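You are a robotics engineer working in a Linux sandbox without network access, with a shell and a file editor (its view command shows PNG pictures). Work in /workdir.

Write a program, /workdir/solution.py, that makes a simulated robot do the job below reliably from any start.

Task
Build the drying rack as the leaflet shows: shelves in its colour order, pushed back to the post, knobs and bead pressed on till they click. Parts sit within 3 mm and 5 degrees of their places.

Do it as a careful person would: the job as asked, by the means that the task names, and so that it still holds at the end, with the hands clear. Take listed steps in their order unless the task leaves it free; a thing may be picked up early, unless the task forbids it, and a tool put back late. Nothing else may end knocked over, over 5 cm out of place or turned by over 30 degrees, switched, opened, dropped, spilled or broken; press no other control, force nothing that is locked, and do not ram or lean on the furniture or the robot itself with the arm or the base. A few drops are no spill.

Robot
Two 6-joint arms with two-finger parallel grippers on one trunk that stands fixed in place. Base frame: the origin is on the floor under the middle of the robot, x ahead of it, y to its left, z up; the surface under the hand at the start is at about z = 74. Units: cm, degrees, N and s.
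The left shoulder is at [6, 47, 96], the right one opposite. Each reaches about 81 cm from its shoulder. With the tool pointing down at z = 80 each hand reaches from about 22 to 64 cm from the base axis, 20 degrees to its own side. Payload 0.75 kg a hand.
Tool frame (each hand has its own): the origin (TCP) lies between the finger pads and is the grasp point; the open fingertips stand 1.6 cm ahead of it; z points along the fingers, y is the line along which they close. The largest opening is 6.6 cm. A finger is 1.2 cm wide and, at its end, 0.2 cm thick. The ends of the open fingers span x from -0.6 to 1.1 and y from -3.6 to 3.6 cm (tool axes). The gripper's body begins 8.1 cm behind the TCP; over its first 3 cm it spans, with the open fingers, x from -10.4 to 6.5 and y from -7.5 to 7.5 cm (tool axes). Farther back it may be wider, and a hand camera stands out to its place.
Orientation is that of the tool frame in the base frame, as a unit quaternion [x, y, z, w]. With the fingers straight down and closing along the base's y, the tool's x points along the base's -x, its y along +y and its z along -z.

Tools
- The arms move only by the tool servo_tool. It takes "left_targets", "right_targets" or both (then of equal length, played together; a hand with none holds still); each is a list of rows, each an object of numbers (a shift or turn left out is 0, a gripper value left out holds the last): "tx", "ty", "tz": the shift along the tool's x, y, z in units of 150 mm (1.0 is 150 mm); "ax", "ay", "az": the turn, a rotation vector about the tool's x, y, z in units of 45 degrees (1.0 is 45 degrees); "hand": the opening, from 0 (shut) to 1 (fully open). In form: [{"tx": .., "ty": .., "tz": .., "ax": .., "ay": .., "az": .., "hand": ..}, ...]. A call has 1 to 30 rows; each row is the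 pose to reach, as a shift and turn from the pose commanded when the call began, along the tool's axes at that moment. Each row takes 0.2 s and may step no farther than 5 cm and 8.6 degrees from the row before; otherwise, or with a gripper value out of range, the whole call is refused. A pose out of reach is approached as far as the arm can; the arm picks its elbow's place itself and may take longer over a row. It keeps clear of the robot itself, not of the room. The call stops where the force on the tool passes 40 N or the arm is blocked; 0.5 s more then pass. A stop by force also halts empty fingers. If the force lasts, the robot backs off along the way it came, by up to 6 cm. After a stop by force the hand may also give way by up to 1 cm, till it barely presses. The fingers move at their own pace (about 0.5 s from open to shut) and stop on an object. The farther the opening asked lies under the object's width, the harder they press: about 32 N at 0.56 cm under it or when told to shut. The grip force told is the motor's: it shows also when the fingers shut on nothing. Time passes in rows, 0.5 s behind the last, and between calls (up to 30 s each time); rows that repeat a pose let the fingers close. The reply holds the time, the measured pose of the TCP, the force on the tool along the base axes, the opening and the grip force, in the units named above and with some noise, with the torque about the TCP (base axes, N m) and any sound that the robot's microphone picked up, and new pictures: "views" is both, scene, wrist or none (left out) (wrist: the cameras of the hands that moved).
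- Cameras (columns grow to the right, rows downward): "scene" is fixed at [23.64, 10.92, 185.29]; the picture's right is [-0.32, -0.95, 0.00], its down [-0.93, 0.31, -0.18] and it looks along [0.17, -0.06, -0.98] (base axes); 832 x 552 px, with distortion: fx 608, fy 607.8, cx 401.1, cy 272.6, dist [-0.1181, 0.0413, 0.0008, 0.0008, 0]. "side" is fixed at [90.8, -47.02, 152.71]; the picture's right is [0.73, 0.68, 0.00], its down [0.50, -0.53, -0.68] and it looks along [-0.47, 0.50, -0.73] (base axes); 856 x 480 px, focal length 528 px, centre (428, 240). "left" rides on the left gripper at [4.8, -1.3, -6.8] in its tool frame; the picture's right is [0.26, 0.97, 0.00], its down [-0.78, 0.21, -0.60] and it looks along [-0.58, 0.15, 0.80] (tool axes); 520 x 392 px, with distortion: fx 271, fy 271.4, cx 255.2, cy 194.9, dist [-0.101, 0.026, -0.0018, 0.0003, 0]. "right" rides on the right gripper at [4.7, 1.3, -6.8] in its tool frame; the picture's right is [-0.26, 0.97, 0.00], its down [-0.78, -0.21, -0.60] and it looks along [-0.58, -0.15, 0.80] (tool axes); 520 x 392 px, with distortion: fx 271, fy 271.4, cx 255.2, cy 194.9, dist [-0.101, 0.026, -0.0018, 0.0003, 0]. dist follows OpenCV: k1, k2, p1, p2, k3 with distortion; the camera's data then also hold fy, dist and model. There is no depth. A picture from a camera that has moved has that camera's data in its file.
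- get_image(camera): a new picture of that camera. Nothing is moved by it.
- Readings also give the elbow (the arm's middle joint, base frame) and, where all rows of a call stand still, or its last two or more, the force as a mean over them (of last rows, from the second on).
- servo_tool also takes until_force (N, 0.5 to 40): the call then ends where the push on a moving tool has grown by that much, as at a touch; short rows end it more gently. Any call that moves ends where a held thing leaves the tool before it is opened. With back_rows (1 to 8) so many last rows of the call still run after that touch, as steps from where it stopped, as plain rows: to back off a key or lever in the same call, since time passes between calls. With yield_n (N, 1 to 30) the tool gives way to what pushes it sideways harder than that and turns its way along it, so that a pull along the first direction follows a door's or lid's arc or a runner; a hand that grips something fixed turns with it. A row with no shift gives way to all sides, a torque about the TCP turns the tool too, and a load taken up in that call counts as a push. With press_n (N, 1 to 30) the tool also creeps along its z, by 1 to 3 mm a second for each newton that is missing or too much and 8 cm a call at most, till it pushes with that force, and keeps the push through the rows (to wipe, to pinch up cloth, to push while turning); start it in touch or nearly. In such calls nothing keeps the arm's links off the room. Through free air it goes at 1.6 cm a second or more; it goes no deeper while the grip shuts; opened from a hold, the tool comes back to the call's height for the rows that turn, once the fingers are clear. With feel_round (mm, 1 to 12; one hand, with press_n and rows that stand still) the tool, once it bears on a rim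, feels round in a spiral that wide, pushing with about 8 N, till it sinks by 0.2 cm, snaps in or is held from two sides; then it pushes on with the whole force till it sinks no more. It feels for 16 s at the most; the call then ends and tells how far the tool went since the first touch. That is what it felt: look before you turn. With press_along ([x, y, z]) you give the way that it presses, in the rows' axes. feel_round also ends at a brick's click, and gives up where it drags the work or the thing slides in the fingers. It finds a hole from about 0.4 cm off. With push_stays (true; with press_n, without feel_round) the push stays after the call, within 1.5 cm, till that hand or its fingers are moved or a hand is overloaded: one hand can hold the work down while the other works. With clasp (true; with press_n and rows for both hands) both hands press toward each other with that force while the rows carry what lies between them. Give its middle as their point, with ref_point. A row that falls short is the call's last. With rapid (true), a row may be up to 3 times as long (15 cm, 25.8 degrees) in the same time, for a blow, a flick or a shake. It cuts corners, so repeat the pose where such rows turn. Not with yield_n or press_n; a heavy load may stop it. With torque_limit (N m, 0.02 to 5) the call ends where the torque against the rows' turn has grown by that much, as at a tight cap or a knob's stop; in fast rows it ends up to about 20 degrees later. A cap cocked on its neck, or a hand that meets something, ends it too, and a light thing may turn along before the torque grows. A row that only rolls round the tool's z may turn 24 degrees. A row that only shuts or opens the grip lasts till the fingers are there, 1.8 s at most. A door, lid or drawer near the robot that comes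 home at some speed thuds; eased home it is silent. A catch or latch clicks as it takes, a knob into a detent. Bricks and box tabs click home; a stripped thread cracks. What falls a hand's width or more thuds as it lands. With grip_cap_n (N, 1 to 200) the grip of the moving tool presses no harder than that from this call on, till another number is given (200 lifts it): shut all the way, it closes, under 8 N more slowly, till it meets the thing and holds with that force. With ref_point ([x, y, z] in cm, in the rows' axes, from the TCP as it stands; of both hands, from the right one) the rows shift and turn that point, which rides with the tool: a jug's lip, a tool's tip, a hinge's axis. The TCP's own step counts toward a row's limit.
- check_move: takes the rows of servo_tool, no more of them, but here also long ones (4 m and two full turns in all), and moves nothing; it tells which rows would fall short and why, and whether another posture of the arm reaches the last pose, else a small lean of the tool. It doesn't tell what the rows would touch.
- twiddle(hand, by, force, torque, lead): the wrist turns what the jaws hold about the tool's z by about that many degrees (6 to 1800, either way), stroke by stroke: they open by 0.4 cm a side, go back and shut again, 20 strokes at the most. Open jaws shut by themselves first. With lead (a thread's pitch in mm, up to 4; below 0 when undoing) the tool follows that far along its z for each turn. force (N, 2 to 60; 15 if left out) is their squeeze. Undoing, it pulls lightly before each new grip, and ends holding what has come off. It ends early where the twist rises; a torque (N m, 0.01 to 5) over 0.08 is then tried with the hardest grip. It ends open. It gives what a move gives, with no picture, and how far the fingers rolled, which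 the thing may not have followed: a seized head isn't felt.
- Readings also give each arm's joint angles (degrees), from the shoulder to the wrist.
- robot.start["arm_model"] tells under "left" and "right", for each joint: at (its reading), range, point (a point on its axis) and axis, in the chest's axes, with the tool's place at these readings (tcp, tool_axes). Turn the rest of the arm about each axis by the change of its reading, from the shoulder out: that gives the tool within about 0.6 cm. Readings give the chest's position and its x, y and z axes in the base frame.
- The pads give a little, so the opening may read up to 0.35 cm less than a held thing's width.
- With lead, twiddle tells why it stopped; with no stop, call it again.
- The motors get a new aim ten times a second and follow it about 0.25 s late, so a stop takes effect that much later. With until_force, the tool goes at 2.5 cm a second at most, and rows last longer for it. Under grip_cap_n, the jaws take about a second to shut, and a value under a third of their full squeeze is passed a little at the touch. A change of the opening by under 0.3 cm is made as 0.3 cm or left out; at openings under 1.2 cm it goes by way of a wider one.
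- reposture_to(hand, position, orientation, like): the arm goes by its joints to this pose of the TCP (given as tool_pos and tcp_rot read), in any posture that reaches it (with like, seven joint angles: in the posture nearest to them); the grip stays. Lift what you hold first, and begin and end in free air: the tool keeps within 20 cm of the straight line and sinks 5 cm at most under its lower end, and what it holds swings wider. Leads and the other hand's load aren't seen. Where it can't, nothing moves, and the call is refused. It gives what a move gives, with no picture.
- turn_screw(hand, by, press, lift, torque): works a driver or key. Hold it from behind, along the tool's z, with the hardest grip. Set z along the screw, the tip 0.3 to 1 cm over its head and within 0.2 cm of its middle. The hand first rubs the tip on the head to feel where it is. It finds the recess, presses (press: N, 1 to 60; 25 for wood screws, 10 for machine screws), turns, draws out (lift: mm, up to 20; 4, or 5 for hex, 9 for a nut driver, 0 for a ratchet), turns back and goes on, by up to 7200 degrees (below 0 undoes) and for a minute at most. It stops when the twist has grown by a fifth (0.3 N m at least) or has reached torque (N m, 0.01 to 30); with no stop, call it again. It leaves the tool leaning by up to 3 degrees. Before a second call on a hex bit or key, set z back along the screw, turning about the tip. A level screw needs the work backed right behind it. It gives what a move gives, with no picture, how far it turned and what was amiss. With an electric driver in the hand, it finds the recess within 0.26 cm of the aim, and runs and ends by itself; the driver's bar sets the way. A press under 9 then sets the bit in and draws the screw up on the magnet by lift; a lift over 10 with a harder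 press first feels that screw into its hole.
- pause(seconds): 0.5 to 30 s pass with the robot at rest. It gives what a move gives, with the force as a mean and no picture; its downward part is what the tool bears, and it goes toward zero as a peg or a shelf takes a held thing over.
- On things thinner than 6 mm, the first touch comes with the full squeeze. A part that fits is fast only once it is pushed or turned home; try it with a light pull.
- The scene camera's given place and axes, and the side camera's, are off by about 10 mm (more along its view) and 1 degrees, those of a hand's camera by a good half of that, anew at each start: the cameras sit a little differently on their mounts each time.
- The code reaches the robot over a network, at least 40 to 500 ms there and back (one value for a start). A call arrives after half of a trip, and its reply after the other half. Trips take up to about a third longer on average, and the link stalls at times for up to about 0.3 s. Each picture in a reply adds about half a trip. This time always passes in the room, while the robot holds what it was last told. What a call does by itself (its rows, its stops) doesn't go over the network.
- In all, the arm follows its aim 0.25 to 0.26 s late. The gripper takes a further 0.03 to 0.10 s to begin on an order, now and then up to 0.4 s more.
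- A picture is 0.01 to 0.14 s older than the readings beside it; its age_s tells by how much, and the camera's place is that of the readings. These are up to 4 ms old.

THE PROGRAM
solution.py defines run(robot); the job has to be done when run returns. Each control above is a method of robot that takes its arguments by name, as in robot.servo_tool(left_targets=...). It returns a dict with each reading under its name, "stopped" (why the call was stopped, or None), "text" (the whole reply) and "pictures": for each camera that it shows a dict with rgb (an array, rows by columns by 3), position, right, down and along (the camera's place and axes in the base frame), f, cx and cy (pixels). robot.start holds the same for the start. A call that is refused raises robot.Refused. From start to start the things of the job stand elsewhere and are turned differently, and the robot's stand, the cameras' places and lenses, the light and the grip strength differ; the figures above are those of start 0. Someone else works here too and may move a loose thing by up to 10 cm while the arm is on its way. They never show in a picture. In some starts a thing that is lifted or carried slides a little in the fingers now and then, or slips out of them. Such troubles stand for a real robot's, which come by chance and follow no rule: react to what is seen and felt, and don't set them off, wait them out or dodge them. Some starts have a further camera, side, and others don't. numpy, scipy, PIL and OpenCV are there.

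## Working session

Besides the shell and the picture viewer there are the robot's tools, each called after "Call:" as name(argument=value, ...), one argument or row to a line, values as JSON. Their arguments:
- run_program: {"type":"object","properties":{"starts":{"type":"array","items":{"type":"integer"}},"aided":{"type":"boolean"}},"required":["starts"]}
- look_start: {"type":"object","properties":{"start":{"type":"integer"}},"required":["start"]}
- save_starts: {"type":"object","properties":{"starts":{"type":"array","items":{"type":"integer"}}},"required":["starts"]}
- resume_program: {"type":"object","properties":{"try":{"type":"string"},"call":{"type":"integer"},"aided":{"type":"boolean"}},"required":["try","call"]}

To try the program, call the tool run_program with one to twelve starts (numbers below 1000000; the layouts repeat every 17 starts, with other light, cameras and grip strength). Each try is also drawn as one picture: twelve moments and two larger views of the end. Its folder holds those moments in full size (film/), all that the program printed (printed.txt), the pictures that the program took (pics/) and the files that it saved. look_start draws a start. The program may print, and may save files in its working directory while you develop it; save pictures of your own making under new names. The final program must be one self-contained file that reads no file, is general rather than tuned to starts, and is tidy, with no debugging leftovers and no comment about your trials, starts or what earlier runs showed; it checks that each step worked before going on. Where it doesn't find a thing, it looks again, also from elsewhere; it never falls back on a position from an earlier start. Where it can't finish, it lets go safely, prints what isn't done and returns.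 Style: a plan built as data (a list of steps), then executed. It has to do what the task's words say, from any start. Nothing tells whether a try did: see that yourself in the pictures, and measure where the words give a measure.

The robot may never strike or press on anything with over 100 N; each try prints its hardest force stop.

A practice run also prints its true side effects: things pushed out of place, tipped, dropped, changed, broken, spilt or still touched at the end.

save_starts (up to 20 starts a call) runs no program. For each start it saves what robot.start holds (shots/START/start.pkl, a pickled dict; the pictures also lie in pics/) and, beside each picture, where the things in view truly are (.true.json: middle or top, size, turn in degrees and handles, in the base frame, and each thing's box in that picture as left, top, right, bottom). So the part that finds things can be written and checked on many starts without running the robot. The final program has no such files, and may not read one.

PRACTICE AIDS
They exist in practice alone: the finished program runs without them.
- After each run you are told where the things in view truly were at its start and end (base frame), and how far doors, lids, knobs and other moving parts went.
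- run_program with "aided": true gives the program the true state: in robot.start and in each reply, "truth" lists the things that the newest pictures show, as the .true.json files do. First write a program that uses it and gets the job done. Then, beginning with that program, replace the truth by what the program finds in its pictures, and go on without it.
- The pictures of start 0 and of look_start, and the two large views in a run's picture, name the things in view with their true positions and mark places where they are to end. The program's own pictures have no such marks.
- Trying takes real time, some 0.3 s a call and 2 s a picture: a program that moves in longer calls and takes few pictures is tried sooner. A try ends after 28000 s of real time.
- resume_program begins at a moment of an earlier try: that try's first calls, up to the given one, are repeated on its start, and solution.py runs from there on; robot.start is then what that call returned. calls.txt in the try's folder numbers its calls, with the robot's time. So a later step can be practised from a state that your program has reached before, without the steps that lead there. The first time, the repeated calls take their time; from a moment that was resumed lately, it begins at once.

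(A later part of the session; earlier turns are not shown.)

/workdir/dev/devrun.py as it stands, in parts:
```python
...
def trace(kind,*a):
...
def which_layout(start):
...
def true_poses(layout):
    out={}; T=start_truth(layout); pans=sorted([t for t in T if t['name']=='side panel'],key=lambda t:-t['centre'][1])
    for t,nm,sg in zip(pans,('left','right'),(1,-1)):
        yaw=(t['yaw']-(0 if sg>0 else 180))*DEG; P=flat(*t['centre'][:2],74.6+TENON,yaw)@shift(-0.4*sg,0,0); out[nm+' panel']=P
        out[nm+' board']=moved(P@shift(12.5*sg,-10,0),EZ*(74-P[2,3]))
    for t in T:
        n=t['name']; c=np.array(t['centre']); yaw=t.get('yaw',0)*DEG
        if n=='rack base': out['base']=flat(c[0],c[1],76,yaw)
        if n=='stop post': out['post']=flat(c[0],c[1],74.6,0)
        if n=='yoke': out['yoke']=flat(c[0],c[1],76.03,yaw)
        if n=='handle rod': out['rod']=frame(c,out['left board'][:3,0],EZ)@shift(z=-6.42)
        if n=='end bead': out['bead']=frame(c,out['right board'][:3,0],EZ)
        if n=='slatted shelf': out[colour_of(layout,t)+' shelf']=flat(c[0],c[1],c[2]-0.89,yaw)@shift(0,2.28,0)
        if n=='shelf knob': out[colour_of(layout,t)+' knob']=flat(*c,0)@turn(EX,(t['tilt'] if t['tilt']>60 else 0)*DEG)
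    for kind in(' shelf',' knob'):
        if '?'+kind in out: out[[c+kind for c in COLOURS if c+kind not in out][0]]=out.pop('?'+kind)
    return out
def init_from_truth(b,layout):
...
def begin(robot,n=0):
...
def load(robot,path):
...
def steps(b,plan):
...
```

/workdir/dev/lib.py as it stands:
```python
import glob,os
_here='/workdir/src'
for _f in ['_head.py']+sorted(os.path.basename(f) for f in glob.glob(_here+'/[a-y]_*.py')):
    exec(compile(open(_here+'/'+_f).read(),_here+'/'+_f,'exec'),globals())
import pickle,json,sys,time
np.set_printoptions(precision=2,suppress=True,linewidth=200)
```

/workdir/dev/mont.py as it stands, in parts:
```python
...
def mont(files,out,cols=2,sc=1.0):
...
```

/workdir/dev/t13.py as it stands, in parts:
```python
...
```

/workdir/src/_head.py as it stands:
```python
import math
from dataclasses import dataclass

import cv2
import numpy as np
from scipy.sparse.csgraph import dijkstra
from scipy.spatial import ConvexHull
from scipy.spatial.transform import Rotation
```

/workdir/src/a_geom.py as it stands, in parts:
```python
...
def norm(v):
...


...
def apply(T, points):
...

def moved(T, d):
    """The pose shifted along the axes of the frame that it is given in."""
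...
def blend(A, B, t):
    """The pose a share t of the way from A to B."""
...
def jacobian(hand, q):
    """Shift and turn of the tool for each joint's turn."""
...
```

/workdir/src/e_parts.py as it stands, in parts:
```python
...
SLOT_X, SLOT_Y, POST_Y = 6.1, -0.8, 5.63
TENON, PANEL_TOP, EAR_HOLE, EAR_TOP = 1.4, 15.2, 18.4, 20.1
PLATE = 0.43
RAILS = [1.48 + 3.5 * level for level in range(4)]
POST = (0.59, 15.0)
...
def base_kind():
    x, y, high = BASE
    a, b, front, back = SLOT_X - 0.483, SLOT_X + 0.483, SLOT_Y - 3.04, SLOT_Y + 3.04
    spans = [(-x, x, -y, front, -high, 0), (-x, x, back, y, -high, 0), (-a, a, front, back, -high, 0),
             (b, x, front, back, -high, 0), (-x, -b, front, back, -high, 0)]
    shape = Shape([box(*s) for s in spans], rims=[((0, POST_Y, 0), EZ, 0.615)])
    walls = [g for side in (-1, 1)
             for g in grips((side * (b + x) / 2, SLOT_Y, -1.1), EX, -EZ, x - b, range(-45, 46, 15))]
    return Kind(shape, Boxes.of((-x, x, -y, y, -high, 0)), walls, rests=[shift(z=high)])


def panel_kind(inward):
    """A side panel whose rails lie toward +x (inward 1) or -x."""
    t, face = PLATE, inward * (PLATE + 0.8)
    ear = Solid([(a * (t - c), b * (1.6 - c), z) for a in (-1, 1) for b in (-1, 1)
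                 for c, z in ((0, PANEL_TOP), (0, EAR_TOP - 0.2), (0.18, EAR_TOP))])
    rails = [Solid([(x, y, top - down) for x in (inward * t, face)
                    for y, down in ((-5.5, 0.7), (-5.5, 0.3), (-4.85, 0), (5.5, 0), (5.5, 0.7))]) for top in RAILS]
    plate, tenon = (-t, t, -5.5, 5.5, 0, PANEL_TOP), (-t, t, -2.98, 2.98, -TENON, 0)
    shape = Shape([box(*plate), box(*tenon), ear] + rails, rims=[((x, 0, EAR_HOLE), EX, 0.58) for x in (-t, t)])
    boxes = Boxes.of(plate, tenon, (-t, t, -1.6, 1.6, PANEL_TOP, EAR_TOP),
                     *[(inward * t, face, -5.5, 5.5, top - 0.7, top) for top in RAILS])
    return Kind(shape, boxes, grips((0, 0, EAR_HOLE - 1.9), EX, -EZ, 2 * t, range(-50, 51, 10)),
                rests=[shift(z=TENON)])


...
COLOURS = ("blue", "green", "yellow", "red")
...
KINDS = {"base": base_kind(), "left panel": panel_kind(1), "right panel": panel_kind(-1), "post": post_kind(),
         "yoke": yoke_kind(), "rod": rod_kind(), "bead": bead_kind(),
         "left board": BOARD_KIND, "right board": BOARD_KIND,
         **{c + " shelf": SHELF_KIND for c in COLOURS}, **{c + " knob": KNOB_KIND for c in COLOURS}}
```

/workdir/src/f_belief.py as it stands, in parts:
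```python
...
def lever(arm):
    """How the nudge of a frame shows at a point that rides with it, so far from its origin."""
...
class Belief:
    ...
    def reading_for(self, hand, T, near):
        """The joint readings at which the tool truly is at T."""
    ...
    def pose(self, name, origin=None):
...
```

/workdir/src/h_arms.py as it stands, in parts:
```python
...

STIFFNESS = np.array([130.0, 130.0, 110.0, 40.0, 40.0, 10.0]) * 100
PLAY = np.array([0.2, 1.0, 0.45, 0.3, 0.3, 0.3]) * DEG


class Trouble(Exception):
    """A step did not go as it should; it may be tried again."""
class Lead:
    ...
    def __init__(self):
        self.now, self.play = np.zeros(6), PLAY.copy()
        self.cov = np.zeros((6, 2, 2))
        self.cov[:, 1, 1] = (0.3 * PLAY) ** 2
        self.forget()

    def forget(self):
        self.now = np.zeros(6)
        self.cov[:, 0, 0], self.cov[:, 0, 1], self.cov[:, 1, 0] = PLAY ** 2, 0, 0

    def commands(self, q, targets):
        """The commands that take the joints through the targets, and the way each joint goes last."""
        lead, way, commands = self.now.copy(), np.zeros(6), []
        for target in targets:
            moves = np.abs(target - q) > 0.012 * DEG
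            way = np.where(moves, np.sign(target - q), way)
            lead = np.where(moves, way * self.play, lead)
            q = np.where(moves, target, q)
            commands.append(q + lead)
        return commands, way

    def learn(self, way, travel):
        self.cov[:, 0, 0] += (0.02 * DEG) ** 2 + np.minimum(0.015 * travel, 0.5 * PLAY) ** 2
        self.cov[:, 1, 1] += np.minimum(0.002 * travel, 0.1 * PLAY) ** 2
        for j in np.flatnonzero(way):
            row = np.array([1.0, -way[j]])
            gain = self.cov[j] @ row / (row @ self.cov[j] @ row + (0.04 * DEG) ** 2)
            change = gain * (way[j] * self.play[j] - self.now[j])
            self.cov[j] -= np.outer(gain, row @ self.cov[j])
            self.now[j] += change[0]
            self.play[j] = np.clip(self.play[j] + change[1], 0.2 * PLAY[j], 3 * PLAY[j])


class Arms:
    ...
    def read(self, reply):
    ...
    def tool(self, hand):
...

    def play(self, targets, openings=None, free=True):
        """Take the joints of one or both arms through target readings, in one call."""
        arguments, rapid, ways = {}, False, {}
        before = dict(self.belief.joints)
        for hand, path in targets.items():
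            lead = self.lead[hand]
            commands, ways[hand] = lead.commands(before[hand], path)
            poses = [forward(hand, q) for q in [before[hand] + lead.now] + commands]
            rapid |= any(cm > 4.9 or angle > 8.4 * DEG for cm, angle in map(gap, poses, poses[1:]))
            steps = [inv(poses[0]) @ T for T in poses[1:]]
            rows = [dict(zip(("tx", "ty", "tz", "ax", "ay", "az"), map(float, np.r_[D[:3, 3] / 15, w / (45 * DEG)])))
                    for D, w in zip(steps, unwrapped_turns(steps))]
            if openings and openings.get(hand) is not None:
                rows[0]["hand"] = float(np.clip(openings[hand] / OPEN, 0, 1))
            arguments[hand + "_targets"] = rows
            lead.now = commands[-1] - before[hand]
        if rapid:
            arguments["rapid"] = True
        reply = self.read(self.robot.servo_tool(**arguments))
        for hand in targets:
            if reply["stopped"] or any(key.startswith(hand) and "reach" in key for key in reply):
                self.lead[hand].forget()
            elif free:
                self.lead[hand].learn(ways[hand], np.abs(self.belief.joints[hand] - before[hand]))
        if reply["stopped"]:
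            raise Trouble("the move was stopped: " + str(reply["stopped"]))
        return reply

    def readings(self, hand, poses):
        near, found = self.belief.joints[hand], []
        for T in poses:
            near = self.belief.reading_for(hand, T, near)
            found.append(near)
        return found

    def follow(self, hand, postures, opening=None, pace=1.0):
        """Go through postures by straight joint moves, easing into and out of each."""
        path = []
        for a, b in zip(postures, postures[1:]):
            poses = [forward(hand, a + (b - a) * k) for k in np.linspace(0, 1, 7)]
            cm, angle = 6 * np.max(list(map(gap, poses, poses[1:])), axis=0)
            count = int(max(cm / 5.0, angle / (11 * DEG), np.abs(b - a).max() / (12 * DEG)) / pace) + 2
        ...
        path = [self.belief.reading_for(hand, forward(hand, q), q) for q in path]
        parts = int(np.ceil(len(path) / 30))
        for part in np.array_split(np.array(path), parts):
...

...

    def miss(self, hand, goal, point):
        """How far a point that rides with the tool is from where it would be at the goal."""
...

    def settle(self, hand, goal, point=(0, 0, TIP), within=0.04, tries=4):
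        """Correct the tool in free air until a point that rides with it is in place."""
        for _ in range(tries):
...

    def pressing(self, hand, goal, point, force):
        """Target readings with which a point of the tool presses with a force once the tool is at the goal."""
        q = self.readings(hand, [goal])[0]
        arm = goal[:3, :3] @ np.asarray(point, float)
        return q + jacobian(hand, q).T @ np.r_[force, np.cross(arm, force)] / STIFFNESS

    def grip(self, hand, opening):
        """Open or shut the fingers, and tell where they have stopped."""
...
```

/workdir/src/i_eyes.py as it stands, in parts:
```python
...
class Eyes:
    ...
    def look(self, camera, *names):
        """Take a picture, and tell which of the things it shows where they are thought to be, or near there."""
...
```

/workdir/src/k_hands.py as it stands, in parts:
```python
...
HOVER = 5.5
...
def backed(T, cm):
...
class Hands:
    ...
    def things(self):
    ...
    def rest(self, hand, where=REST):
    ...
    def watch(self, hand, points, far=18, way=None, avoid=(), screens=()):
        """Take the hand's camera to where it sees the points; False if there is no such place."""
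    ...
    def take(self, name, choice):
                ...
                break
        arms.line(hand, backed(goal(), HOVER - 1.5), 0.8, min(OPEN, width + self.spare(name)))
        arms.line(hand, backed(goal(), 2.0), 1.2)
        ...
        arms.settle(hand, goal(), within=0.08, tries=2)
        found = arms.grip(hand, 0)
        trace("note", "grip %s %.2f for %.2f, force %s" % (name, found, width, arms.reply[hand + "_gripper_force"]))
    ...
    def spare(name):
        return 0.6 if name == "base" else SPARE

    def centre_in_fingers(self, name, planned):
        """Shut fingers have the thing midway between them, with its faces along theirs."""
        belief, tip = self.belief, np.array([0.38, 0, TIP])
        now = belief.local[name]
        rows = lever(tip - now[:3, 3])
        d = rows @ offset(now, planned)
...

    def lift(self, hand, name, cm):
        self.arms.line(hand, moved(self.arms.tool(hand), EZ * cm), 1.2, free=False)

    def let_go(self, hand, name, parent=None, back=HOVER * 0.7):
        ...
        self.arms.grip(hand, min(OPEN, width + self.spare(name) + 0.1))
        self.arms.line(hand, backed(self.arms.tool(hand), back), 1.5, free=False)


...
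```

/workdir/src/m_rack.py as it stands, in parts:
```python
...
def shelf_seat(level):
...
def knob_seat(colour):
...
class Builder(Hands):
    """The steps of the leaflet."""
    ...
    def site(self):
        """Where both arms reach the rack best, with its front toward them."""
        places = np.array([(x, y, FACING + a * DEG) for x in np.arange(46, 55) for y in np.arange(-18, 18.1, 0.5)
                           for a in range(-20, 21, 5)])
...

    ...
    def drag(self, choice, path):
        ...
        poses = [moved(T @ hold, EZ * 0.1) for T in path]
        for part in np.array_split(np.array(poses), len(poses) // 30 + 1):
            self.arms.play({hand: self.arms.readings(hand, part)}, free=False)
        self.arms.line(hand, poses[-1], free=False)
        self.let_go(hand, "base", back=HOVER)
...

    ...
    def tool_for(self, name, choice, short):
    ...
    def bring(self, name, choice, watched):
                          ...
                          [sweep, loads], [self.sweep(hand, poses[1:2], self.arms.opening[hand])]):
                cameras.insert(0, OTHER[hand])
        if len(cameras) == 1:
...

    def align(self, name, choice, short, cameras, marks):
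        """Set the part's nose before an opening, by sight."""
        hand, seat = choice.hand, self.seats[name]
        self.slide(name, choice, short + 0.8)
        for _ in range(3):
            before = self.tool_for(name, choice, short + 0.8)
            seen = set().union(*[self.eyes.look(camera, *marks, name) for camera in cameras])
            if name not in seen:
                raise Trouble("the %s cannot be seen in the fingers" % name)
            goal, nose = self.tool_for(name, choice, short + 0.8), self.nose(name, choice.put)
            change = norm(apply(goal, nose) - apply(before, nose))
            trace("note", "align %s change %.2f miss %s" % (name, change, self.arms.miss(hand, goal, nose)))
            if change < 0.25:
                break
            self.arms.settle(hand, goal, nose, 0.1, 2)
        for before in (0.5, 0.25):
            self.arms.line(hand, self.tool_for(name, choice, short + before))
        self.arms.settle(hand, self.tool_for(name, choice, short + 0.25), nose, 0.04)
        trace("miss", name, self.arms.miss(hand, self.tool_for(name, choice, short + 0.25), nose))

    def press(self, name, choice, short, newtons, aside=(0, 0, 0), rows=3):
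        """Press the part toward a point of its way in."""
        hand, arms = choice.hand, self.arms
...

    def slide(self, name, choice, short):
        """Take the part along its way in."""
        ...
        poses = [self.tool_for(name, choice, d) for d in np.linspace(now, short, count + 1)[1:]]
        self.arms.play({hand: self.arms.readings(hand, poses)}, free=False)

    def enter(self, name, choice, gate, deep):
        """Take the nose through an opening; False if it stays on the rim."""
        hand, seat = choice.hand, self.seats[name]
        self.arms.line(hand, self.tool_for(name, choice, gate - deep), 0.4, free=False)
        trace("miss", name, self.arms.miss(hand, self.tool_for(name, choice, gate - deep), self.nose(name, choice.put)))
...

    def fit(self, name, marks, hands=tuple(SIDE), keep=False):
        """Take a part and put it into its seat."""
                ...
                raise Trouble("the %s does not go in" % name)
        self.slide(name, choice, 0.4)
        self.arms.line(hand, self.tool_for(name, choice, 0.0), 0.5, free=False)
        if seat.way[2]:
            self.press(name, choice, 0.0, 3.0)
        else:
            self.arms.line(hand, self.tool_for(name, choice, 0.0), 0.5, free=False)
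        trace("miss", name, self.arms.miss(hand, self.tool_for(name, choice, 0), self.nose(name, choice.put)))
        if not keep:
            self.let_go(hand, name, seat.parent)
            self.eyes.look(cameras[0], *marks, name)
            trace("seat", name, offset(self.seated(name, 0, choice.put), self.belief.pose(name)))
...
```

View /workdir/v/a.png

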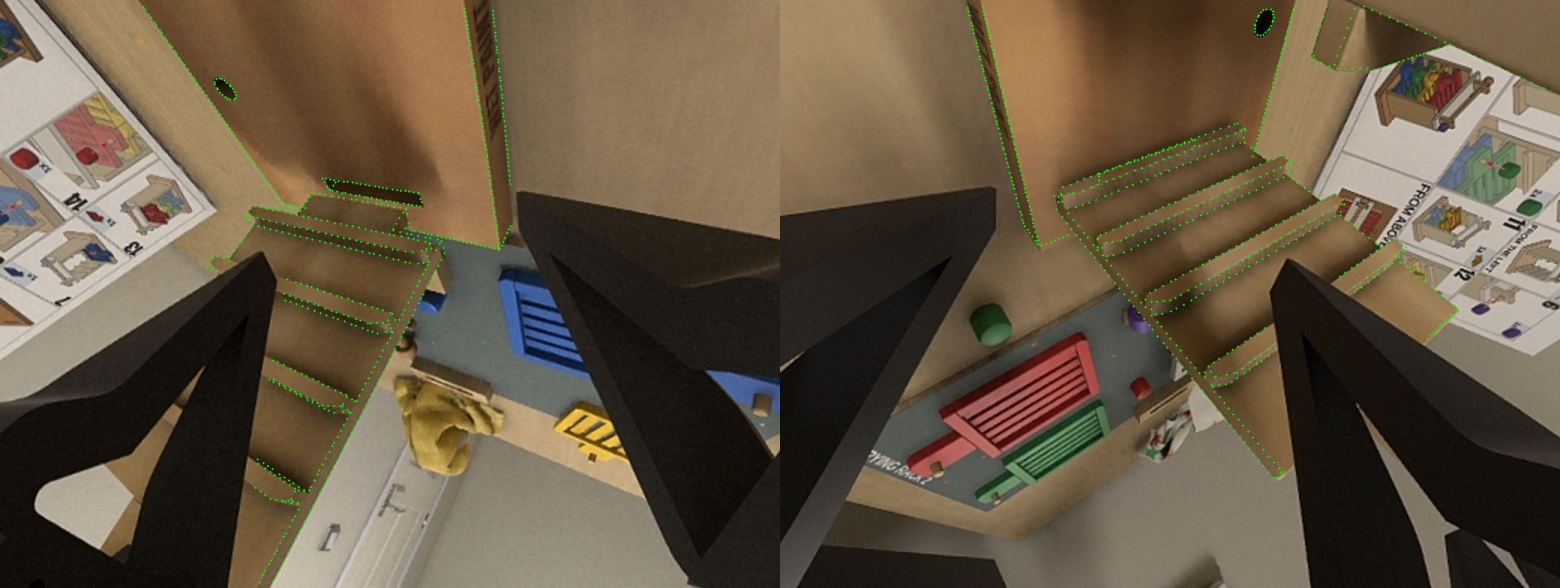

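```bash
cd /workdir/runs/008_start15; python - <<'E'
import cv2,sys,numpy as np
sys.path.insert(0,'/workdir/dev')
from mont import mont
g=lambda im:(255*(im/255.)**0.6).astype(np.uint8)
a=g(cv2.imread('pics/045_right.png'))[100:190,160:310]; b=g(cv2.imread('pics/090_left.png'))[70:160,170:320]
c=g(cv2.imread('ov/037_right.jpg'))[200:380,320:620]; d=g(cv2.imread('ov/076_left.jpg'))[140:320,340:640]
mont([cv2.resize(x,(750,450),interpolation=cv2.INTER_CUBIC) for x in(a,b,c,d)],'/workdir/v/a.png',2)
E
```

```text
(no output)
```

View /workdir/v/a.png

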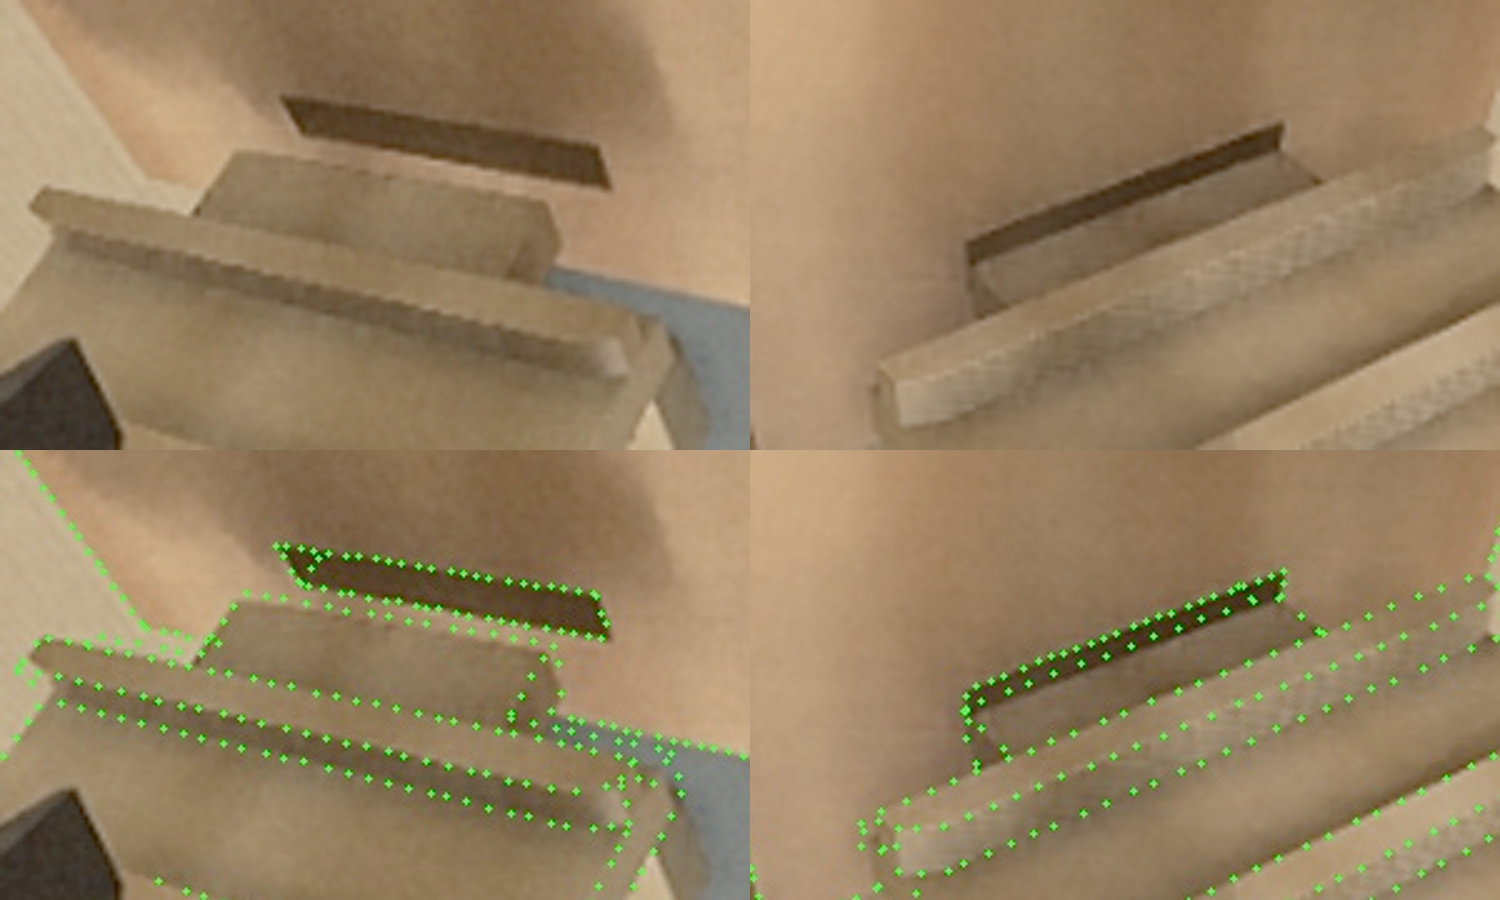

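```bash
cd /workdir/dev; cat > t21.py <<'E'
from lib import *
from scipy.optimize import least_squares
D=pickle.load(open('/workdir/runs/009_start15/D.pkl','rb'))
for k,h in enumerate(('right','left')):
    F=[d for d in D if d[0]!='press']; c=np.array([d[2][h][0] for d in F])[2::3]/DEG; q=np.array([d[2][h][1] for d in F])[2::3]/DEG
    tau=np.array([jacobian(h,d[2][h][1]).T@np.r_[d[2][h][2],np.array(d[2][h][3])*100]/100 for d in F]); tau=(tau[1::3]+tau[2::3])/2
    for j in range(6):
        def res(p): return q[1:,j]-np.clip(q[:-1,j],c[1:,j]-p[1]-p[0],c[1:,j]-p[1]+p[0])
        best=min((least_squares(res,[a,np.mean(c[:,j]-q[:,j])]) for a in(0.1,0.3,0.8)),key=lambda r:r.cost)
        l=c[:,j]-q[:,j]; A=np.polyfit(l,tau[:,j],1)
        print(h,j,'play,bias',best.x,'res %.3f'%best.fun.std(),'| tau/deg %.2f r=%.2f'%(A[0],np.corrcoef(l,tau[:,j])[0,1]),'tau range',np.percentile(tau[:,j],[5,95]))
    o=np.argsort(c[:,1]-q[:,1]); print(np.c_[(c-q)[o,1],tau[o,1]].T)
    o=np.argsort(c[:,2]-q[:,2]); print(np.c_[(c-q)[o,2],tau[o,2]].T)
E
python t21.py
```

```text
right 0 play,bias [0.09 0.03] res 0.063 | tau/deg -1.32 r=-0.56 tau range [-0.43  0.34]
right 1 play,bias [ 1.08 -0.18] res 0.089 | tau/deg -0.55 r=-0.53 tau range [-1.42  2.1 ]
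right 2 play,bias [0.29 0.06] res 0.152 | tau/deg -5.41 r=-0.80 tau range [-2.78  2.94]
right 3 play,bias [0.12 0.21] res 0.133 | tau/deg -0.06 r=-0.12 tau range [-0.13  0.11]
right 4 play,bias [ 0.14 -0.09] res 0.210 | tau/deg -2.78 r=-0.53 tau range [-1.99  1.94]
right 5 play,bias [0.05 0.13] res 0.192 | tau/deg -0.02 r=-0.15 tau range [-0.04  0.05]
[[-1.57 -1.34 -1.29 -1.27 -1.25 -1.25 -1.22 -1.21 -1.17 -1.17 -1.13 -1.13 -1.09 -1.07 -1.05 -1.03 -1.03 -0.9  -0.87 -0.87  0.69  0.74  0.79  0.8   0.8   0.81  0.83  0.87  0.9   0.92  0.95  0.95
   0.95  0.96  0.97  0.97]
 [ 2.39 -0.09  0.7  -0.25  1.04 -0.13  0.28  2.01 -0.21  2.2  -0.05  2.01  0.68  0.09  0.18 -0.07  0.46  1.97  2.06  1.52  0.64  0.65 -0.7  -1.5  -0.19  0.66  0.86  0.78 -1.68 -1.12 -0.11  0.17
  -0.22 -1.02 -0.37 -1.4 ]]
[[-0.44 -0.43 -0.42 -0.4  -0.36 -0.35 -0.24 -0.2  -0.17 -0.17 -0.05 -0.04 -0.04 -0.03 -0.01  0.    0.    0.01  0.02  0.02  0.09  0.14  0.14  0.17  0.22  0.32  0.33  0.34  0.36  0.41  0.45  0.47
   0.47  0.47  0.55  0.6 ]
 [ 1.82  1.33  1.91  1.09  2.79  2.93  3.05  1.69  1.87  0.83  1.08 -0.72  1.33  0.86  2.83  1.6  -1.67  1.61  2.95 -1.78 -0.78 -2.73 -1.39 -2.26 -2.73 -1.   -1.36 -1.32 -0.48 -2.73 -2.91 -1.42
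  -3.02 -2.16 -2.68 -2.64]]
left 0 play,bias [ 0.13 -0.12] res 0.063 | tau/deg -0.84 r=-0.56 tau range [-0.3   0.31]
left 1 play,bias [ 1.11 -0.34] res 0.076 | tau/deg -0.77 r=-0.72 tau range [-1.28  2.06]
left 2 play,bias [0.37 0.13] res 0.149 | tau/deg -3.53 r=-0.78 tau range [-2.46  2.63]
left 3 play,bias [ 0.11 -0.21] res 0.135 | tau/deg -0.37 r=-0.65 tau range [-0.16  0.16]
left 4 play,bias [0.13 0.12] res 0.188 | tau/deg 0.45 r=0.10 tau range [-1.81  1.65]
left 5 play,bias [ 0.22 -0.25] res 0.159 | tau/deg -0.07 r=-0.52 tau range [-0.04  0.05]
[[-1.61 -1.54 -1.53 -1.52 -1.47 -1.45 -1.45 -1.43 -1.43 -1.42 -1.4  -1.39 -1.38 -1.37 -1.35 -1.35 -1.33 -1.32  0.52  0.58  0.59  0.64  0.7   0.72  0.72  0.75  0.75  0.75  0.76  0.78  0.78  0.81
   0.83  0.9   0.91  0.95]
 [ 2.11  2.05  1.92  1.8   1.97  1.13 -0.15  0.5  -0.1   1.86  1.42  1.71  1.66  2.19  0.26  1.96  1.54 -0.08  0.04  0.46  0.55  0.75  0.64 -1.12  0.2  -0.95 -0.41  0.7   0.57 -0.91 -1.15 -1.52
   0.65 -1.08 -1.78 -1.2 ]]
[[-0.5  -0.41 -0.39 -0.37 -0.33 -0.28 -0.27 -0.22 -0.22 -0.22 -0.21 -0.19 -0.17 -0.17 -0.16 -0.13 -0.11 -0.1  -0.06 -0.05  0.07  0.16  0.21  0.24  0.33  0.36  0.36  0.39  0.4   0.41  0.45  0.54
   0.57  0.69  0.72  0.81]
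 [ 1.    1.12  2.54  0.75  2.66  0.43  2.57  1.12  0.88  1.55  0.3   2.36  2.64  2.63  0.69  1.11  2.5   1.39 -0.33  1.2  -1.52  1.12 -1.14 -0.93  0.54 -0.27 -0.98 -1.51  1.45 -1.34 -2.74 -0.54
  -1.01 -2.81 -2.37 -2.3 ]]
```

```bash
cd /workdir; python - <<'E'
p='src/h_arms.py'; s=open(p).read()
s=s.replace('''STIFFNESS = np.array([130.0, 130.0, 110.0, 40.0, 40.0, 10.0]) * 100
PLAY = np.array([0.2, 1.0, 0.45, 0.3, 0.3, 0.3]) * DEG
''','''STIFFNESS = np.array([130.0, 210.0, 220.0, 80.0, 120.0, 20.0]) * 100
PLAY = np.array([0.11, 1.05, 0.33, 0.12, 0.14, 0.14]) * DEG
JITTER = np.array([0.06, 0.08, 0.12, 0.11, 0.14, 0.14]) * DEG
FINGERTIP = np.array([0.38, 0, TIP])
''')
s=s.replace('''        self.cov[:, 1, 1] = (0.3 * PLAY) ** 2
        self.forget()''','''        self.cov[:, 1, 1] = (0.2 * PLAY) ** 2
        self.forget()''')
s=s.replace("self.cov[:, 0, 0], self.cov[:, 0, 1], self.cov[:, 1, 0] = PLAY ** 2, 0, 0","self.cov[:, 0, 0], self.cov[:, 0, 1], self.cov[:, 1, 0] = (0.7 * DEG) ** 2, 0, 0")
s=s.replace('''            lead = np.where(moves, way * self.play, lead)
            q = np.where(moves, target, q)
''','''            before, lead = lead, np.where(moves, way * self.play, lead)
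            if take_up and not commands and abs(lead[1] - before[1]) > 0.8 * DEG:
                commands.append(q + before + 0.85 * (lead - before))
            q = np.where(moves, target, q)
''').replace("def commands(self, q, targets):","def commands(self, q, targets, take_up):")
s=s.replace('''        self.cov[:, 0, 0] += (0.02 * DEG) ** 2 + np.minimum(0.015 * travel, 0.5 * PLAY) ** 2
        self.cov[:, 1, 1] += np.minimum(0.002 * travel, 0.1 * PLAY) ** 2
''','''        self.cov[:, 0, 0] += (0.02 * DEG) ** 2 + (0.008 * norm(travel)) ** 2
        self.cov[:, 1, 1] += (min(0.1 * norm(travel), 0.12) * PLAY) ** 2
''').replace("+ (0.04 * DEG) ** 2)","+ JITTER[j] ** 2 * (1 + 20 * norm(travel)))").replace("0.2 * PLAY[j], 3 * PLAY[j])","0.5 * PLAY[j], 1.6 * PLAY[j])")
s=s.replace('''    def play(self, targets, openings=None, free=True):
        """Take the joints of one or both arms through target readings, in one call."""''','''    def play(self, targets, openings=None, free=True, hold=1):
        """Take the joints of one or both arms through target readings in one call, then hold for some rows."""''')
s=s.replace('''            commands, ways[hand] = lead.commands(before[hand], path)
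''','''            commands, ways[hand] = lead.commands(before[hand], path, len(targets) == 1)
            commands += commands[-1:] * hold
''')
a=s.index("    def readings(self"); b=s.index("    def follow(")
s=s[:a]+'''    def readings(self, hand, poses, point=None):
        """The joint readings for tool poses.

        If only a point of the tool has to be exact, the tool rather leans a little than turn the shoulder back.
        """
        near, found, way = self.belief.joints[hand], [], np.sign(self.lead[hand].now[1])
        for T in poses:
            q = self.belief.reading_for(hand, T, near)
            back = (near[1] - q[1]) * way
            if point is not None and 0 < back < 0.7 * DEG:
                J = np.diag([1, 1, 1, 4, 4, 4]) @ lever(T[:3, :3] @ point) @ jacobian(hand, q)
                change = np.linalg.lstsq(np.delete(J, 1, 1), -J[:, 1] * back * way, rcond=None)[0]
                q = q + np.insert(change, 1, back * way)
            elif back > 0:
                way = -way
            near = q
            found.append(q)
        return found

'''+s[b:]
a=s.index("        parts = int(np.ceil"); b=s.index("    def miss(")
s=s[:a]+'''        self.run(hand, path, opening, hold=2)

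    def run(self, hand, path, opening=None, free=True, hold=1):
        """Play target readings, in as many calls as they need."""
        parts = np.array_split(np.array(path), (len(path) - 1) // 27 + 1)
        for k, part in enumerate(parts):
            last = k == len(parts) - 1
            self.play({hand: list(part)}, {hand: opening}, free and last, hold * last)

    def line(self, hand, goal, step=2.0, opening=None, free=True, point=None):
        """Take the tool straight to a pose, so many cm a row."""
        start = self.tool(hand)
        cm, angle = gap(start, goal)
        count = int(max(cm / step, angle / (6 * DEG))) + 1
        poses = [blend(start, goal, (k + 1) / count) for k in range(count)]
        self.run(hand, self.readings(hand, poses, point), opening, free)

'''+s[b:]
a=s.index("    def settle("); b=s.index("    def pressing(")
s=s[:a]+'''    def settle(self, hand, goal, point, way, within, tries=3):
        """Correct the tool in free air until a point that rides with it lies on a line along a way."""
        for _ in range(tries):
            miss = self.miss(hand, goal, point)
            if norm(miss - 0.75 * way * (way @ miss)) < within:
                break
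            self.line(hand, moved(goal, way * min(0.1, max(0.0, -way @ miss))), point=point)

'''+s[b:]
s=s.replace("        q = self.readings(hand, [goal])[0]\n","        q = self.readings(hand, [goal], point)[0]\n")
open(p,'w').write(s)

p='src/k_hands.py'; s=open(p).read()
a=s.index("        arms.line(hand, backed(goal(), HOVER - 1.5)"); b=s.index("        found = arms.grip(hand, 0)")
s=s[:a]+'''        arms.line(hand, backed(goal(), 3.0), 0.9, min(OPEN, width + self.spare(name)))
        arms.line(hand, backed(goal(), 1.7), 0.7, point=FINGERTIP)
        arms.settle(hand, backed(goal(), 1.6), FINGERTIP, goal()[:3, 2], 0.1)
        arms.line(hand, goal(), 0.6, free=False, point=FINGERTIP)
        trace("miss", "take", arms.miss(hand, goal(), FINGERTIP))
        if norm(arms.miss(hand, goal(), FINGERTIP)) > 0.5:
            arms.line(hand, backed(goal(), HOVER), free=False)
            raise Trouble("the fingers did not get down to the " + name)
        arms.settle(hand, goal(), FINGERTIP, goal()[:3, 2], 0.12, 1)
'''+s[b:]
s=s.replace('return 0.6 if name == "base"','return 0.55 if name == "base"')
s=s.replace('''        belief, tip = self.belief, np.array([0.38, 0, TIP])
''','''        belief = self.belief
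''').replace("rows = lever(tip - now[:3, 3])","rows = lever(FINGERTIP - now[:3, 3])")
s=s.replace("EZ * cm), 1.2, free=False)","EZ * cm), 0.8, free=False)").replace("back), 1.5, free=False)","back), 1.0, free=False)")
open(p,'w').write(s)

p='src/e_parts.py'; s=open(p).read()
s=s.replace("= 1.4, 15.2, 18.4, 20.1","= 1.6, 15.0, 18.2, 19.9").replace("1.48 + 3.5","1.28 + 3.5").replace("SLOT_Y, -1.1), EX","SLOT_Y, -0.85), EX")
s=s.replace('''    shape = Shape([box(*plate), box(*tenon), ear] + rails''','''    foot = Solid([(a * (t - c), b * (2.98 - c), z) for a in (-1, 1) for b in (-1, 1)
                  for c, z in ((0, 0), (0, 0.2 - TENON), (0.18, -TENON))])
    shape = Shape([box(*plate), foot, ear] + rails''')
open(p,'w').write(s)

p='src/m_rack.py'; s=open(p).read()
s=s.replace('''        for part in np.array_split(np.array(poses), len(poses) // 30 + 1):
            self.arms.play({hand: self.arms.readings(hand, part)}, free=False)
''','''        self.arms.run(hand, self.arms.readings(hand, poses), free=False)
''')
a=s.index("    def align("); b=s.index("    def press(")
s=s[:a]+'''    def align(self, name, choice, short, cameras, marks):
        """Set the part's nose before an opening, by sight."""
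        hand = choice.hand
        self.slide(name, choice, short + 1.0)
        for _ in range(3):
            before = self.tool_for(name, choice, short + 1.0)
            seen = set().union(*[self.eyes.look(camera, *marks, name) for camera in cameras])
            if name not in seen:
                raise Trouble("the %s cannot be seen in the fingers" % name)
            goal, nose = self.tool_for(name, choice, short + 1.0), self.nose(name, choice.put)
            change = norm(apply(goal, nose) - apply(before, nose))
            trace("note", "align %s change %.2f miss %s" % (name, change, self.arms.miss(hand, goal, nose)))
            if change < 0.3:
                break
            self.arms.line(hand, goal, point=nose)
        self.arms.line(hand, self.tool_for(name, choice, short + 0.5), point=nose)
        goal = self.tool_for(name, choice, short + 0.25)
        self.arms.line(hand, goal, point=nose)
        self.arms.settle(hand, goal, nose, self.way(name), 0.08, 4)
        trace("miss", name, self.arms.miss(hand, goal, nose))

'''+s[b:]
s=s.replace('''        self.arms.play({hand: self.arms.readings(hand, poses)}, free=False)

    def enter''','''        self.arms.run(hand, self.arms.readings(hand, poses, self.nose(name, choice.put)), free=False)

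    def enter''')
s=s.replace('''gate - deep), 0.4, free=False)''','''gate - deep), 0.3, free=False, point=self.nose(name, choice.put))''')
s=s.replace('''        self.slide(name, choice, 0.4)
        self.arms.line(hand, self.tool_for(name, choice, 0.0), 0.5, free=False)
        if seat.way[2]:
            self.press(name, choice, 0.0, 3.0)
        else:
            self.arms.line(hand, self.tool_for(name, choice, 0.0), 0.5, free=False)
''','''        self.slide(name, choice, 0.3)
        self.press(name, choice, 0.0, 3.0 if seat.way[2] else 0.0)
''').replace("cameras.insert(0, OTHER[hand])","cameras.append(OTHER[hand])").replace("self.eyes.look(cameras[0], *marks, name)","self.eyes.look(cameras[-1], *marks, name)")
s=s.replace("np.arange(46, 55)","np.arange(45, 55)")
open(p,'w').write(s)
E
sed -i 's/74.6+TENON/74.6+TENON/' dev/devrun.py
cat > dev/x5.py <<'E'
from devrun import *
def run(robot):
    R=begin(robot); b=Builder(R); init_from_truth(b,which_layout(robot.start))
    for i,c in enumerate(COLOURS): b.seats[c+' shelf']=shelf_seat(i); b.seats[c+' knob']=knob_seat(c)
    def survey():
        for h in SIDE: b.rest(h)
        b.eyes.look('scene',*b.things())
        for h in SIDE:
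            T=b.belief.pose('base'); P=apply(T,KINDS['base'].shape.corners[::3])
            if b.watch(h,P,26): b.eyes.look(h,'base',h+' board')
            b.rest(h)
    P=['left panel','right panel']
    steps(b,[('survey',survey),('base',b.square_base),('left panel',lambda:b.fit('left panel',['base'])),('right panel',lambda:b.fit('right panel',['base','left panel'])),
      ('post',lambda:b.fit('post',['base']+P)),('yoke',lambda:b.fit('yoke',P)),('rod',lambda:b.fit('rod',P+['yoke'],keep=True))])
E
sed -i 's/x6/x5/' solution.py; cd dev; python t13.py 0 13 | cut -c1-300
```

```text
0 8s  213  346.4  ['site [45.    1.   -1.57]', 'drag left 18/18 0.00', 'left panel left 0.05 0.05', 'right panel right 0.15 0.05', 'post left 0.53 0.28', 'yoke right 0.54 0.44', 'rod left 0.06 0.05', 'blue shelf left 0.01 0.01', 'green shelf right 0.44 0.01', 'yellow shelf left 0.08 0.00', 'red shel
13 8s  213  343.6  ['site [45.    1.   -1.57]', 'drag right 6/6 0.11', 'left panel left 0.05 0.05', 'right panel right 0.15 0.05', 'post left 0.54 0.28', 'yoke right 0.53 0.44', 'rod left 0.06 0.05', 'blue shelf left 0.01 0.01', 'green shelf right 0.01 0.01', 'yellow shelf left 0.00 0.00', 'red shel
```

Call:
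run_program(
  starts=[15,0,2,9],
  aided=true,
)

```text
start 15: the program ran to its end; ended at 186 s after 147 calls; force stops 0; side effects: dry post is still touched; picture: runs/010_start15/film.png
truly, at the start (base frame, cm): rack base middle [49.6, -3.4, 75.0], turned -90.0 degrees; side panel middle [49.0, 38.1, 85.4], turned -90.0 degrees; side panel middle [49.0, -44.1, 85.4], turned 90.0 degrees; stop post middle [45.5, 14.5, 82.1], turned -90.0 degrees; yoke middle [51.8, -30.0, 76.0], turned -90.0 degrees; handle rod middle [52.1, 22.9, 76.1], turned 0.0 degrees; slatted shelf middle [32.2, 18.7, 75.5], turned -90.0 degrees; slatted shelf middle [32.2, -39.3, 75.5], turned -90.0 degrees; slatted shelf middle [31.0, 40.8, 75.5], turned 169.0 degrees; slatted shelf middle [32.2, -24.7, 75.5], turned -90.0 degrees; end bead middle [45.1, -20.5, 75.7], turned -180.0 degrees; shelf knob middle [46.1, 18.3, 75.5], turned 0.0 degrees; shelf knob middle [34.8, -13.0, 74.9], turned -35.0 degrees; shelf knob middle [58.1, 26.2, 74.9], turned 79.0 degrees; shelf knob middle [45.0, -36.0, 75.5], turned 90.0 degrees; rack board middle [39.0, 26.0, 75.1], turned -90.0 degrees
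truly, at the end (base frame, cm): rack base middle [45.5, 0.8, 75.0], turned -91.0 degrees; side panel middle [44.7, 6.5, 85.1], turned -90.0 degrees; side panel middle [44.6, -4.9, 85.1], turned 89.0 degrees; stop post middle [51.1, 0.5, 83.5], turned -121.0 degrees; yoke middle [51.8, -30.0, 76.0], turned -90.0 degrees; handle rod middle [52.1, 22.9, 76.1], turned 0.0 degrees; slatted shelf middle [32.2, 18.7, 75.5], turned -90.0 degrees; slatted shelf middle [32.2, -39.3, 75.5], turned -90.0 degrees; slatted shelf middle [31.0, 40.8, 75.5], turned 169.0 degrees; slatted shelf middle [32.2, -24.7, 75.5], turned -90.0 degrees; end bead middle [45.1, -20.5, 75.7], turned -180.0 degrees; shelf knob middle [46.1, 18.3, 75.5], turned 1.0 degrees; shelf knob middle [34.8, -13.0, 74.9], turned -35.0 degrees; shelf knob middle [58.1, 26.2, 74.9], turned 79.0 degrees; shelf knob middle [45.0, -36.0, 75.5], turned 90.0 degrees; rack board middle [39.0, 26.0, 75.1], turned -90.0 degrees
failed post Trouble('the post does not go in')

start 0: the program ran to its end; ended at 358 s after 213 calls; force stops 0; side effects: dry rod is still touched; picture: runs/010_start0/film.png
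truly, at the start (base frame, cm): rack base middle [51.2, 2.3, 75.0], turned -22.0 degrees; side panel middle [54.0, 43.1, 85.4], turned -90.0 degrees; side panel middle [51.9, -39.0, 85.4], turned 87.0 degrees; stop post middle [50.5, 19.5, 82.1], turned -90.0 degrees; yoke middle [55.4, -25.1, 76.0], turned -93.0 degrees; handle rod middle [57.1, 27.9, 76.1], turned 0.0 degrees; slatted shelf middle [40.0, 20.5, 75.5], turned 95.0 degrees; slatted shelf middle [35.4, -33.3, 75.5], turned -93.0 degrees; slatted shelf middle [37.3, 48.2, 75.4], turned 90.0 degrees; slatted shelf middle [36.2, -18.8, 75.5], turned -93.0 degrees; end bead middle [49.3, -15.3, 75.7], turned 177.0 degrees; shelf knob middle [61.6, 16.3, 75.2], turned 131.0 degrees; shelf knob middle [46.6, -10.9, 75.3], turned -178.0 degrees; shelf knob middle [63.3, 24.3, 74.9], turned 24.0 degrees; shelf knob middle [48.2, -27.5, 75.5], turned -37.0 degrees; rack board middle [42.6, -26.4, 75.1], turned -93.0 degrees
truly, at the end (base frame, cm): rack base middle [44.7, 0.2, 78.2], turned -90.0 degrees; side panel middle [43.9, 1.2, 89.5], turned -90.0 degrees; side panel middle [43.9, -9.3, 85.3], turned 90.0 degrees; stop post middle [50.3, -2.5, 84.3], turned -136.0 degrees; yoke middle [43.9, -6.7, 93.1], turned -90.0 degrees; handle rod middle [44.0, 5.5, 95.8], turned 71.0 degrees; slatted shelf middle [40.0, 20.5, 75.5], turned 95.0 degrees; slatted shelf middle [35.4, -33.3, 75.5], turned -93.0 degrees; slatted shelf middle [37.3, 48.2, 75.4], turned 90.0 degrees; slatted shelf middle [36.2, -18.8, 75.5], turned -93.0 degrees; end bead middle [49.3, -15.3, 75.7], turned 177.0 degrees; shelf knob middle [61.6, 16.3, 75.2], turned 130.0 degrees; shelf knob middle [46.6, -10.9, 75.3], turned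 -178.0 degrees; shelf knob middle [63.3, 24.3, 74.9], turned 24.0 degrees; shelf knob middle [48.2, -27.5, 75.5], turned -37.0 degrees; rack board middle [44.0, 31.0, 75.1], turned -90.0 degrees
failed rod Trouble('the rod does not go in')

start 2: the program ran to its end; ended at 102 s after 65 calls; force stops 0; side effects: dry side1 is still touched; picture: runs/010_start2/film.png
truly, at the start (base frame, cm): rack base middle [44.8, 6.2, 75.0], turned 25.0 degrees; side panel middle [54.0, 48.1, 85.4], turned -90.0 degrees; side panel middle [54.0, -34.1, 85.4], turned 90.0 degrees; stop post middle [50.5, 24.5, 82.1], turned -90.0 degrees; yoke middle [56.8, -20.0, 76.0], turned -90.0 degrees; handle rod middle [57.1, 32.9, 76.1], turned 0.0 degrees; slatted shelf middle [37.2, 28.7, 75.5], turned -90.0 degrees; slatted shelf middle [37.2, -29.3, 75.5], turned -90.0 degrees; slatted shelf middle [37.0, 47.7, 75.5], turned -29.0 degrees; slatted shelf middle [37.2, -14.7, 75.5], turned -90.0 degrees; end bead middle [50.1, -10.5, 75.7], turned -180.0 degrees; shelf knob middle [62.2, 39.1, 75.0], turned 90.0 degrees; shelf knob middle [50.0, -18.0, 75.5], turned 90.0 degrees; shelf knob middle [51.4, 39.9, 75.5], turned -62.0 degrees; shelf knob middle [48.9, -23.8, 75.5], turned 118.0 degrees; rack board middle [44.0, 36.0, 75.1], turned -90.0 degrees
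truly, at the end (base frame, cm): rack base middle [45.5, 3.5, 75.0], turned -86.0 degrees; side panel middle [44.3, 9.2, 85.1], turned -86.0 degrees; side panel middle [47.2, -4.8, 85.2], turned 92.0 degrees; stop post middle [50.5, 24.5, 82.1], turned -90.0 degrees; yoke middle [56.8, -20.0, 76.0], turned -90.0 degrees; handle rod middle [57.1, 32.9, 76.1], turned 0.0 degrees; slatted shelf middle [37.2, 28.7, 75.5], turned -90.0 degrees; slatted shelf middle [37.2, -29.3, 75.5], turned -90.0 degrees; slatted shelf middle [37.0, 47.7, 75.5], turned -29.0 degrees; slatted shelf middle [37.2, -14.7, 75.5], turned -90.0 degrees; end bead middle [49.5, -6.2, 75.5], turned 154.0 degrees; shelf knob middle [62.2, 39.1, 75.0], turned 90.0 degrees; shelf knob middle [50.0, -18.0, 75.5], turned 90.0 degrees; shelf knob middle [51.4, 39.9, 75.5], turned -62.0 degrees; shelf knob middle [48.9, -23.8, 75.5], turned 118.0 degrees; rack board middle [44.0, -22.0, 75.1], turned -90.0 degrees
failed right panel Trouble('the right panel cannot be seen in the fingers')

start 9: the program ran to its end; ended at 101 s after 77 calls; force stops 0; side effects: dry side0 is still touched; picture: runs/010_start9/film.png
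truly, at the start (base frame, cm): rack base middle [41.2, -5.2, 75.0], turned 16.0 degrees; side panel middle [49.0, 38.1, 85.4], turned -90.0 degrees; side panel middle [49.0, -44.1, 85.4], turned 90.0 degrees; stop post middle [45.5, 14.5, 82.1], turned -90.0 degrees; yoke middle [51.8, -30.0, 76.0], turned -90.0 degrees; handle rod middle [52.1, 22.9, 76.1], turned 0.0 degrees; slatted shelf middle [32.2, 18.7, 75.5], turned -90.0 degrees; slatted shelf middle [31.5, -40.8, 75.5], turned -166.0 degrees; slatted shelf middle [31.5, 39.2, 75.5], turned -159.0 degrees; slatted shelf middle [32.2, -24.7, 75.5], turned -90.0 degrees; end bead middle [45.2, -20.5, 75.7], turned -180.0 degrees; shelf knob middle [48.1, 29.5, 75.5], turned 117.0 degrees; shelf knob middle [43.1, -27.6, 75.5], turned -152.0 degrees; shelf knob middle [56.3, 12.9, 75.2], turned -53.0 degrees; shelf knob middle [43.1, -48.7, 74.9], turned -56.0 degrees; rack board middle [39.0, -32.0, 75.1], turned -90.0 degrees
truly, at the end (base frame, cm): rack base middle [44.8, 0.5, 75.0], turned -89.0 degrees; side panel middle [44.0, 6.1, 86.7], turned -89.0 degrees; side panel middle [49.0, -44.1, 85.4], turned 90.0 degrees; stop post middle [45.5, 14.5, 82.1], turned -90.0 degrees; yoke middle [51.8, -30.0, 76.0], turned -90.0 degrees; handle rod middle [52.1, 22.9, 76.1], turned 0.0 degrees; slatted shelf middle [32.2, 18.7, 75.5], turned -90.0 degrees; slatted shelf middle [31.5, -40.8, 75.5], turned -166.0 degrees; slatted shelf middle [31.5, 39.2, 75.5], turned -159.0 degrees; slatted shelf middle [32.2, -24.7, 75.5], turned -90.0 degrees; end bead middle [45.2, -20.5, 75.7], turned -180.0 degrees; shelf knob middle [48.1, 29.5, 75.5], turned 117.0 degrees; shelf knob middle [43.1, -27.6, 75.5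], turned -152.0 degrees; shelf knob middle [56.3, 12.9, 75.2], turned -53.0 degrees; shelf knob middle [43.1, -48.7, 74.9], turned -56.0 degrees; rack board middle [39.0, 26.0, 75.1], turned -90.0 degrees
failed left panel Trouble('the left panel does not go in')
```

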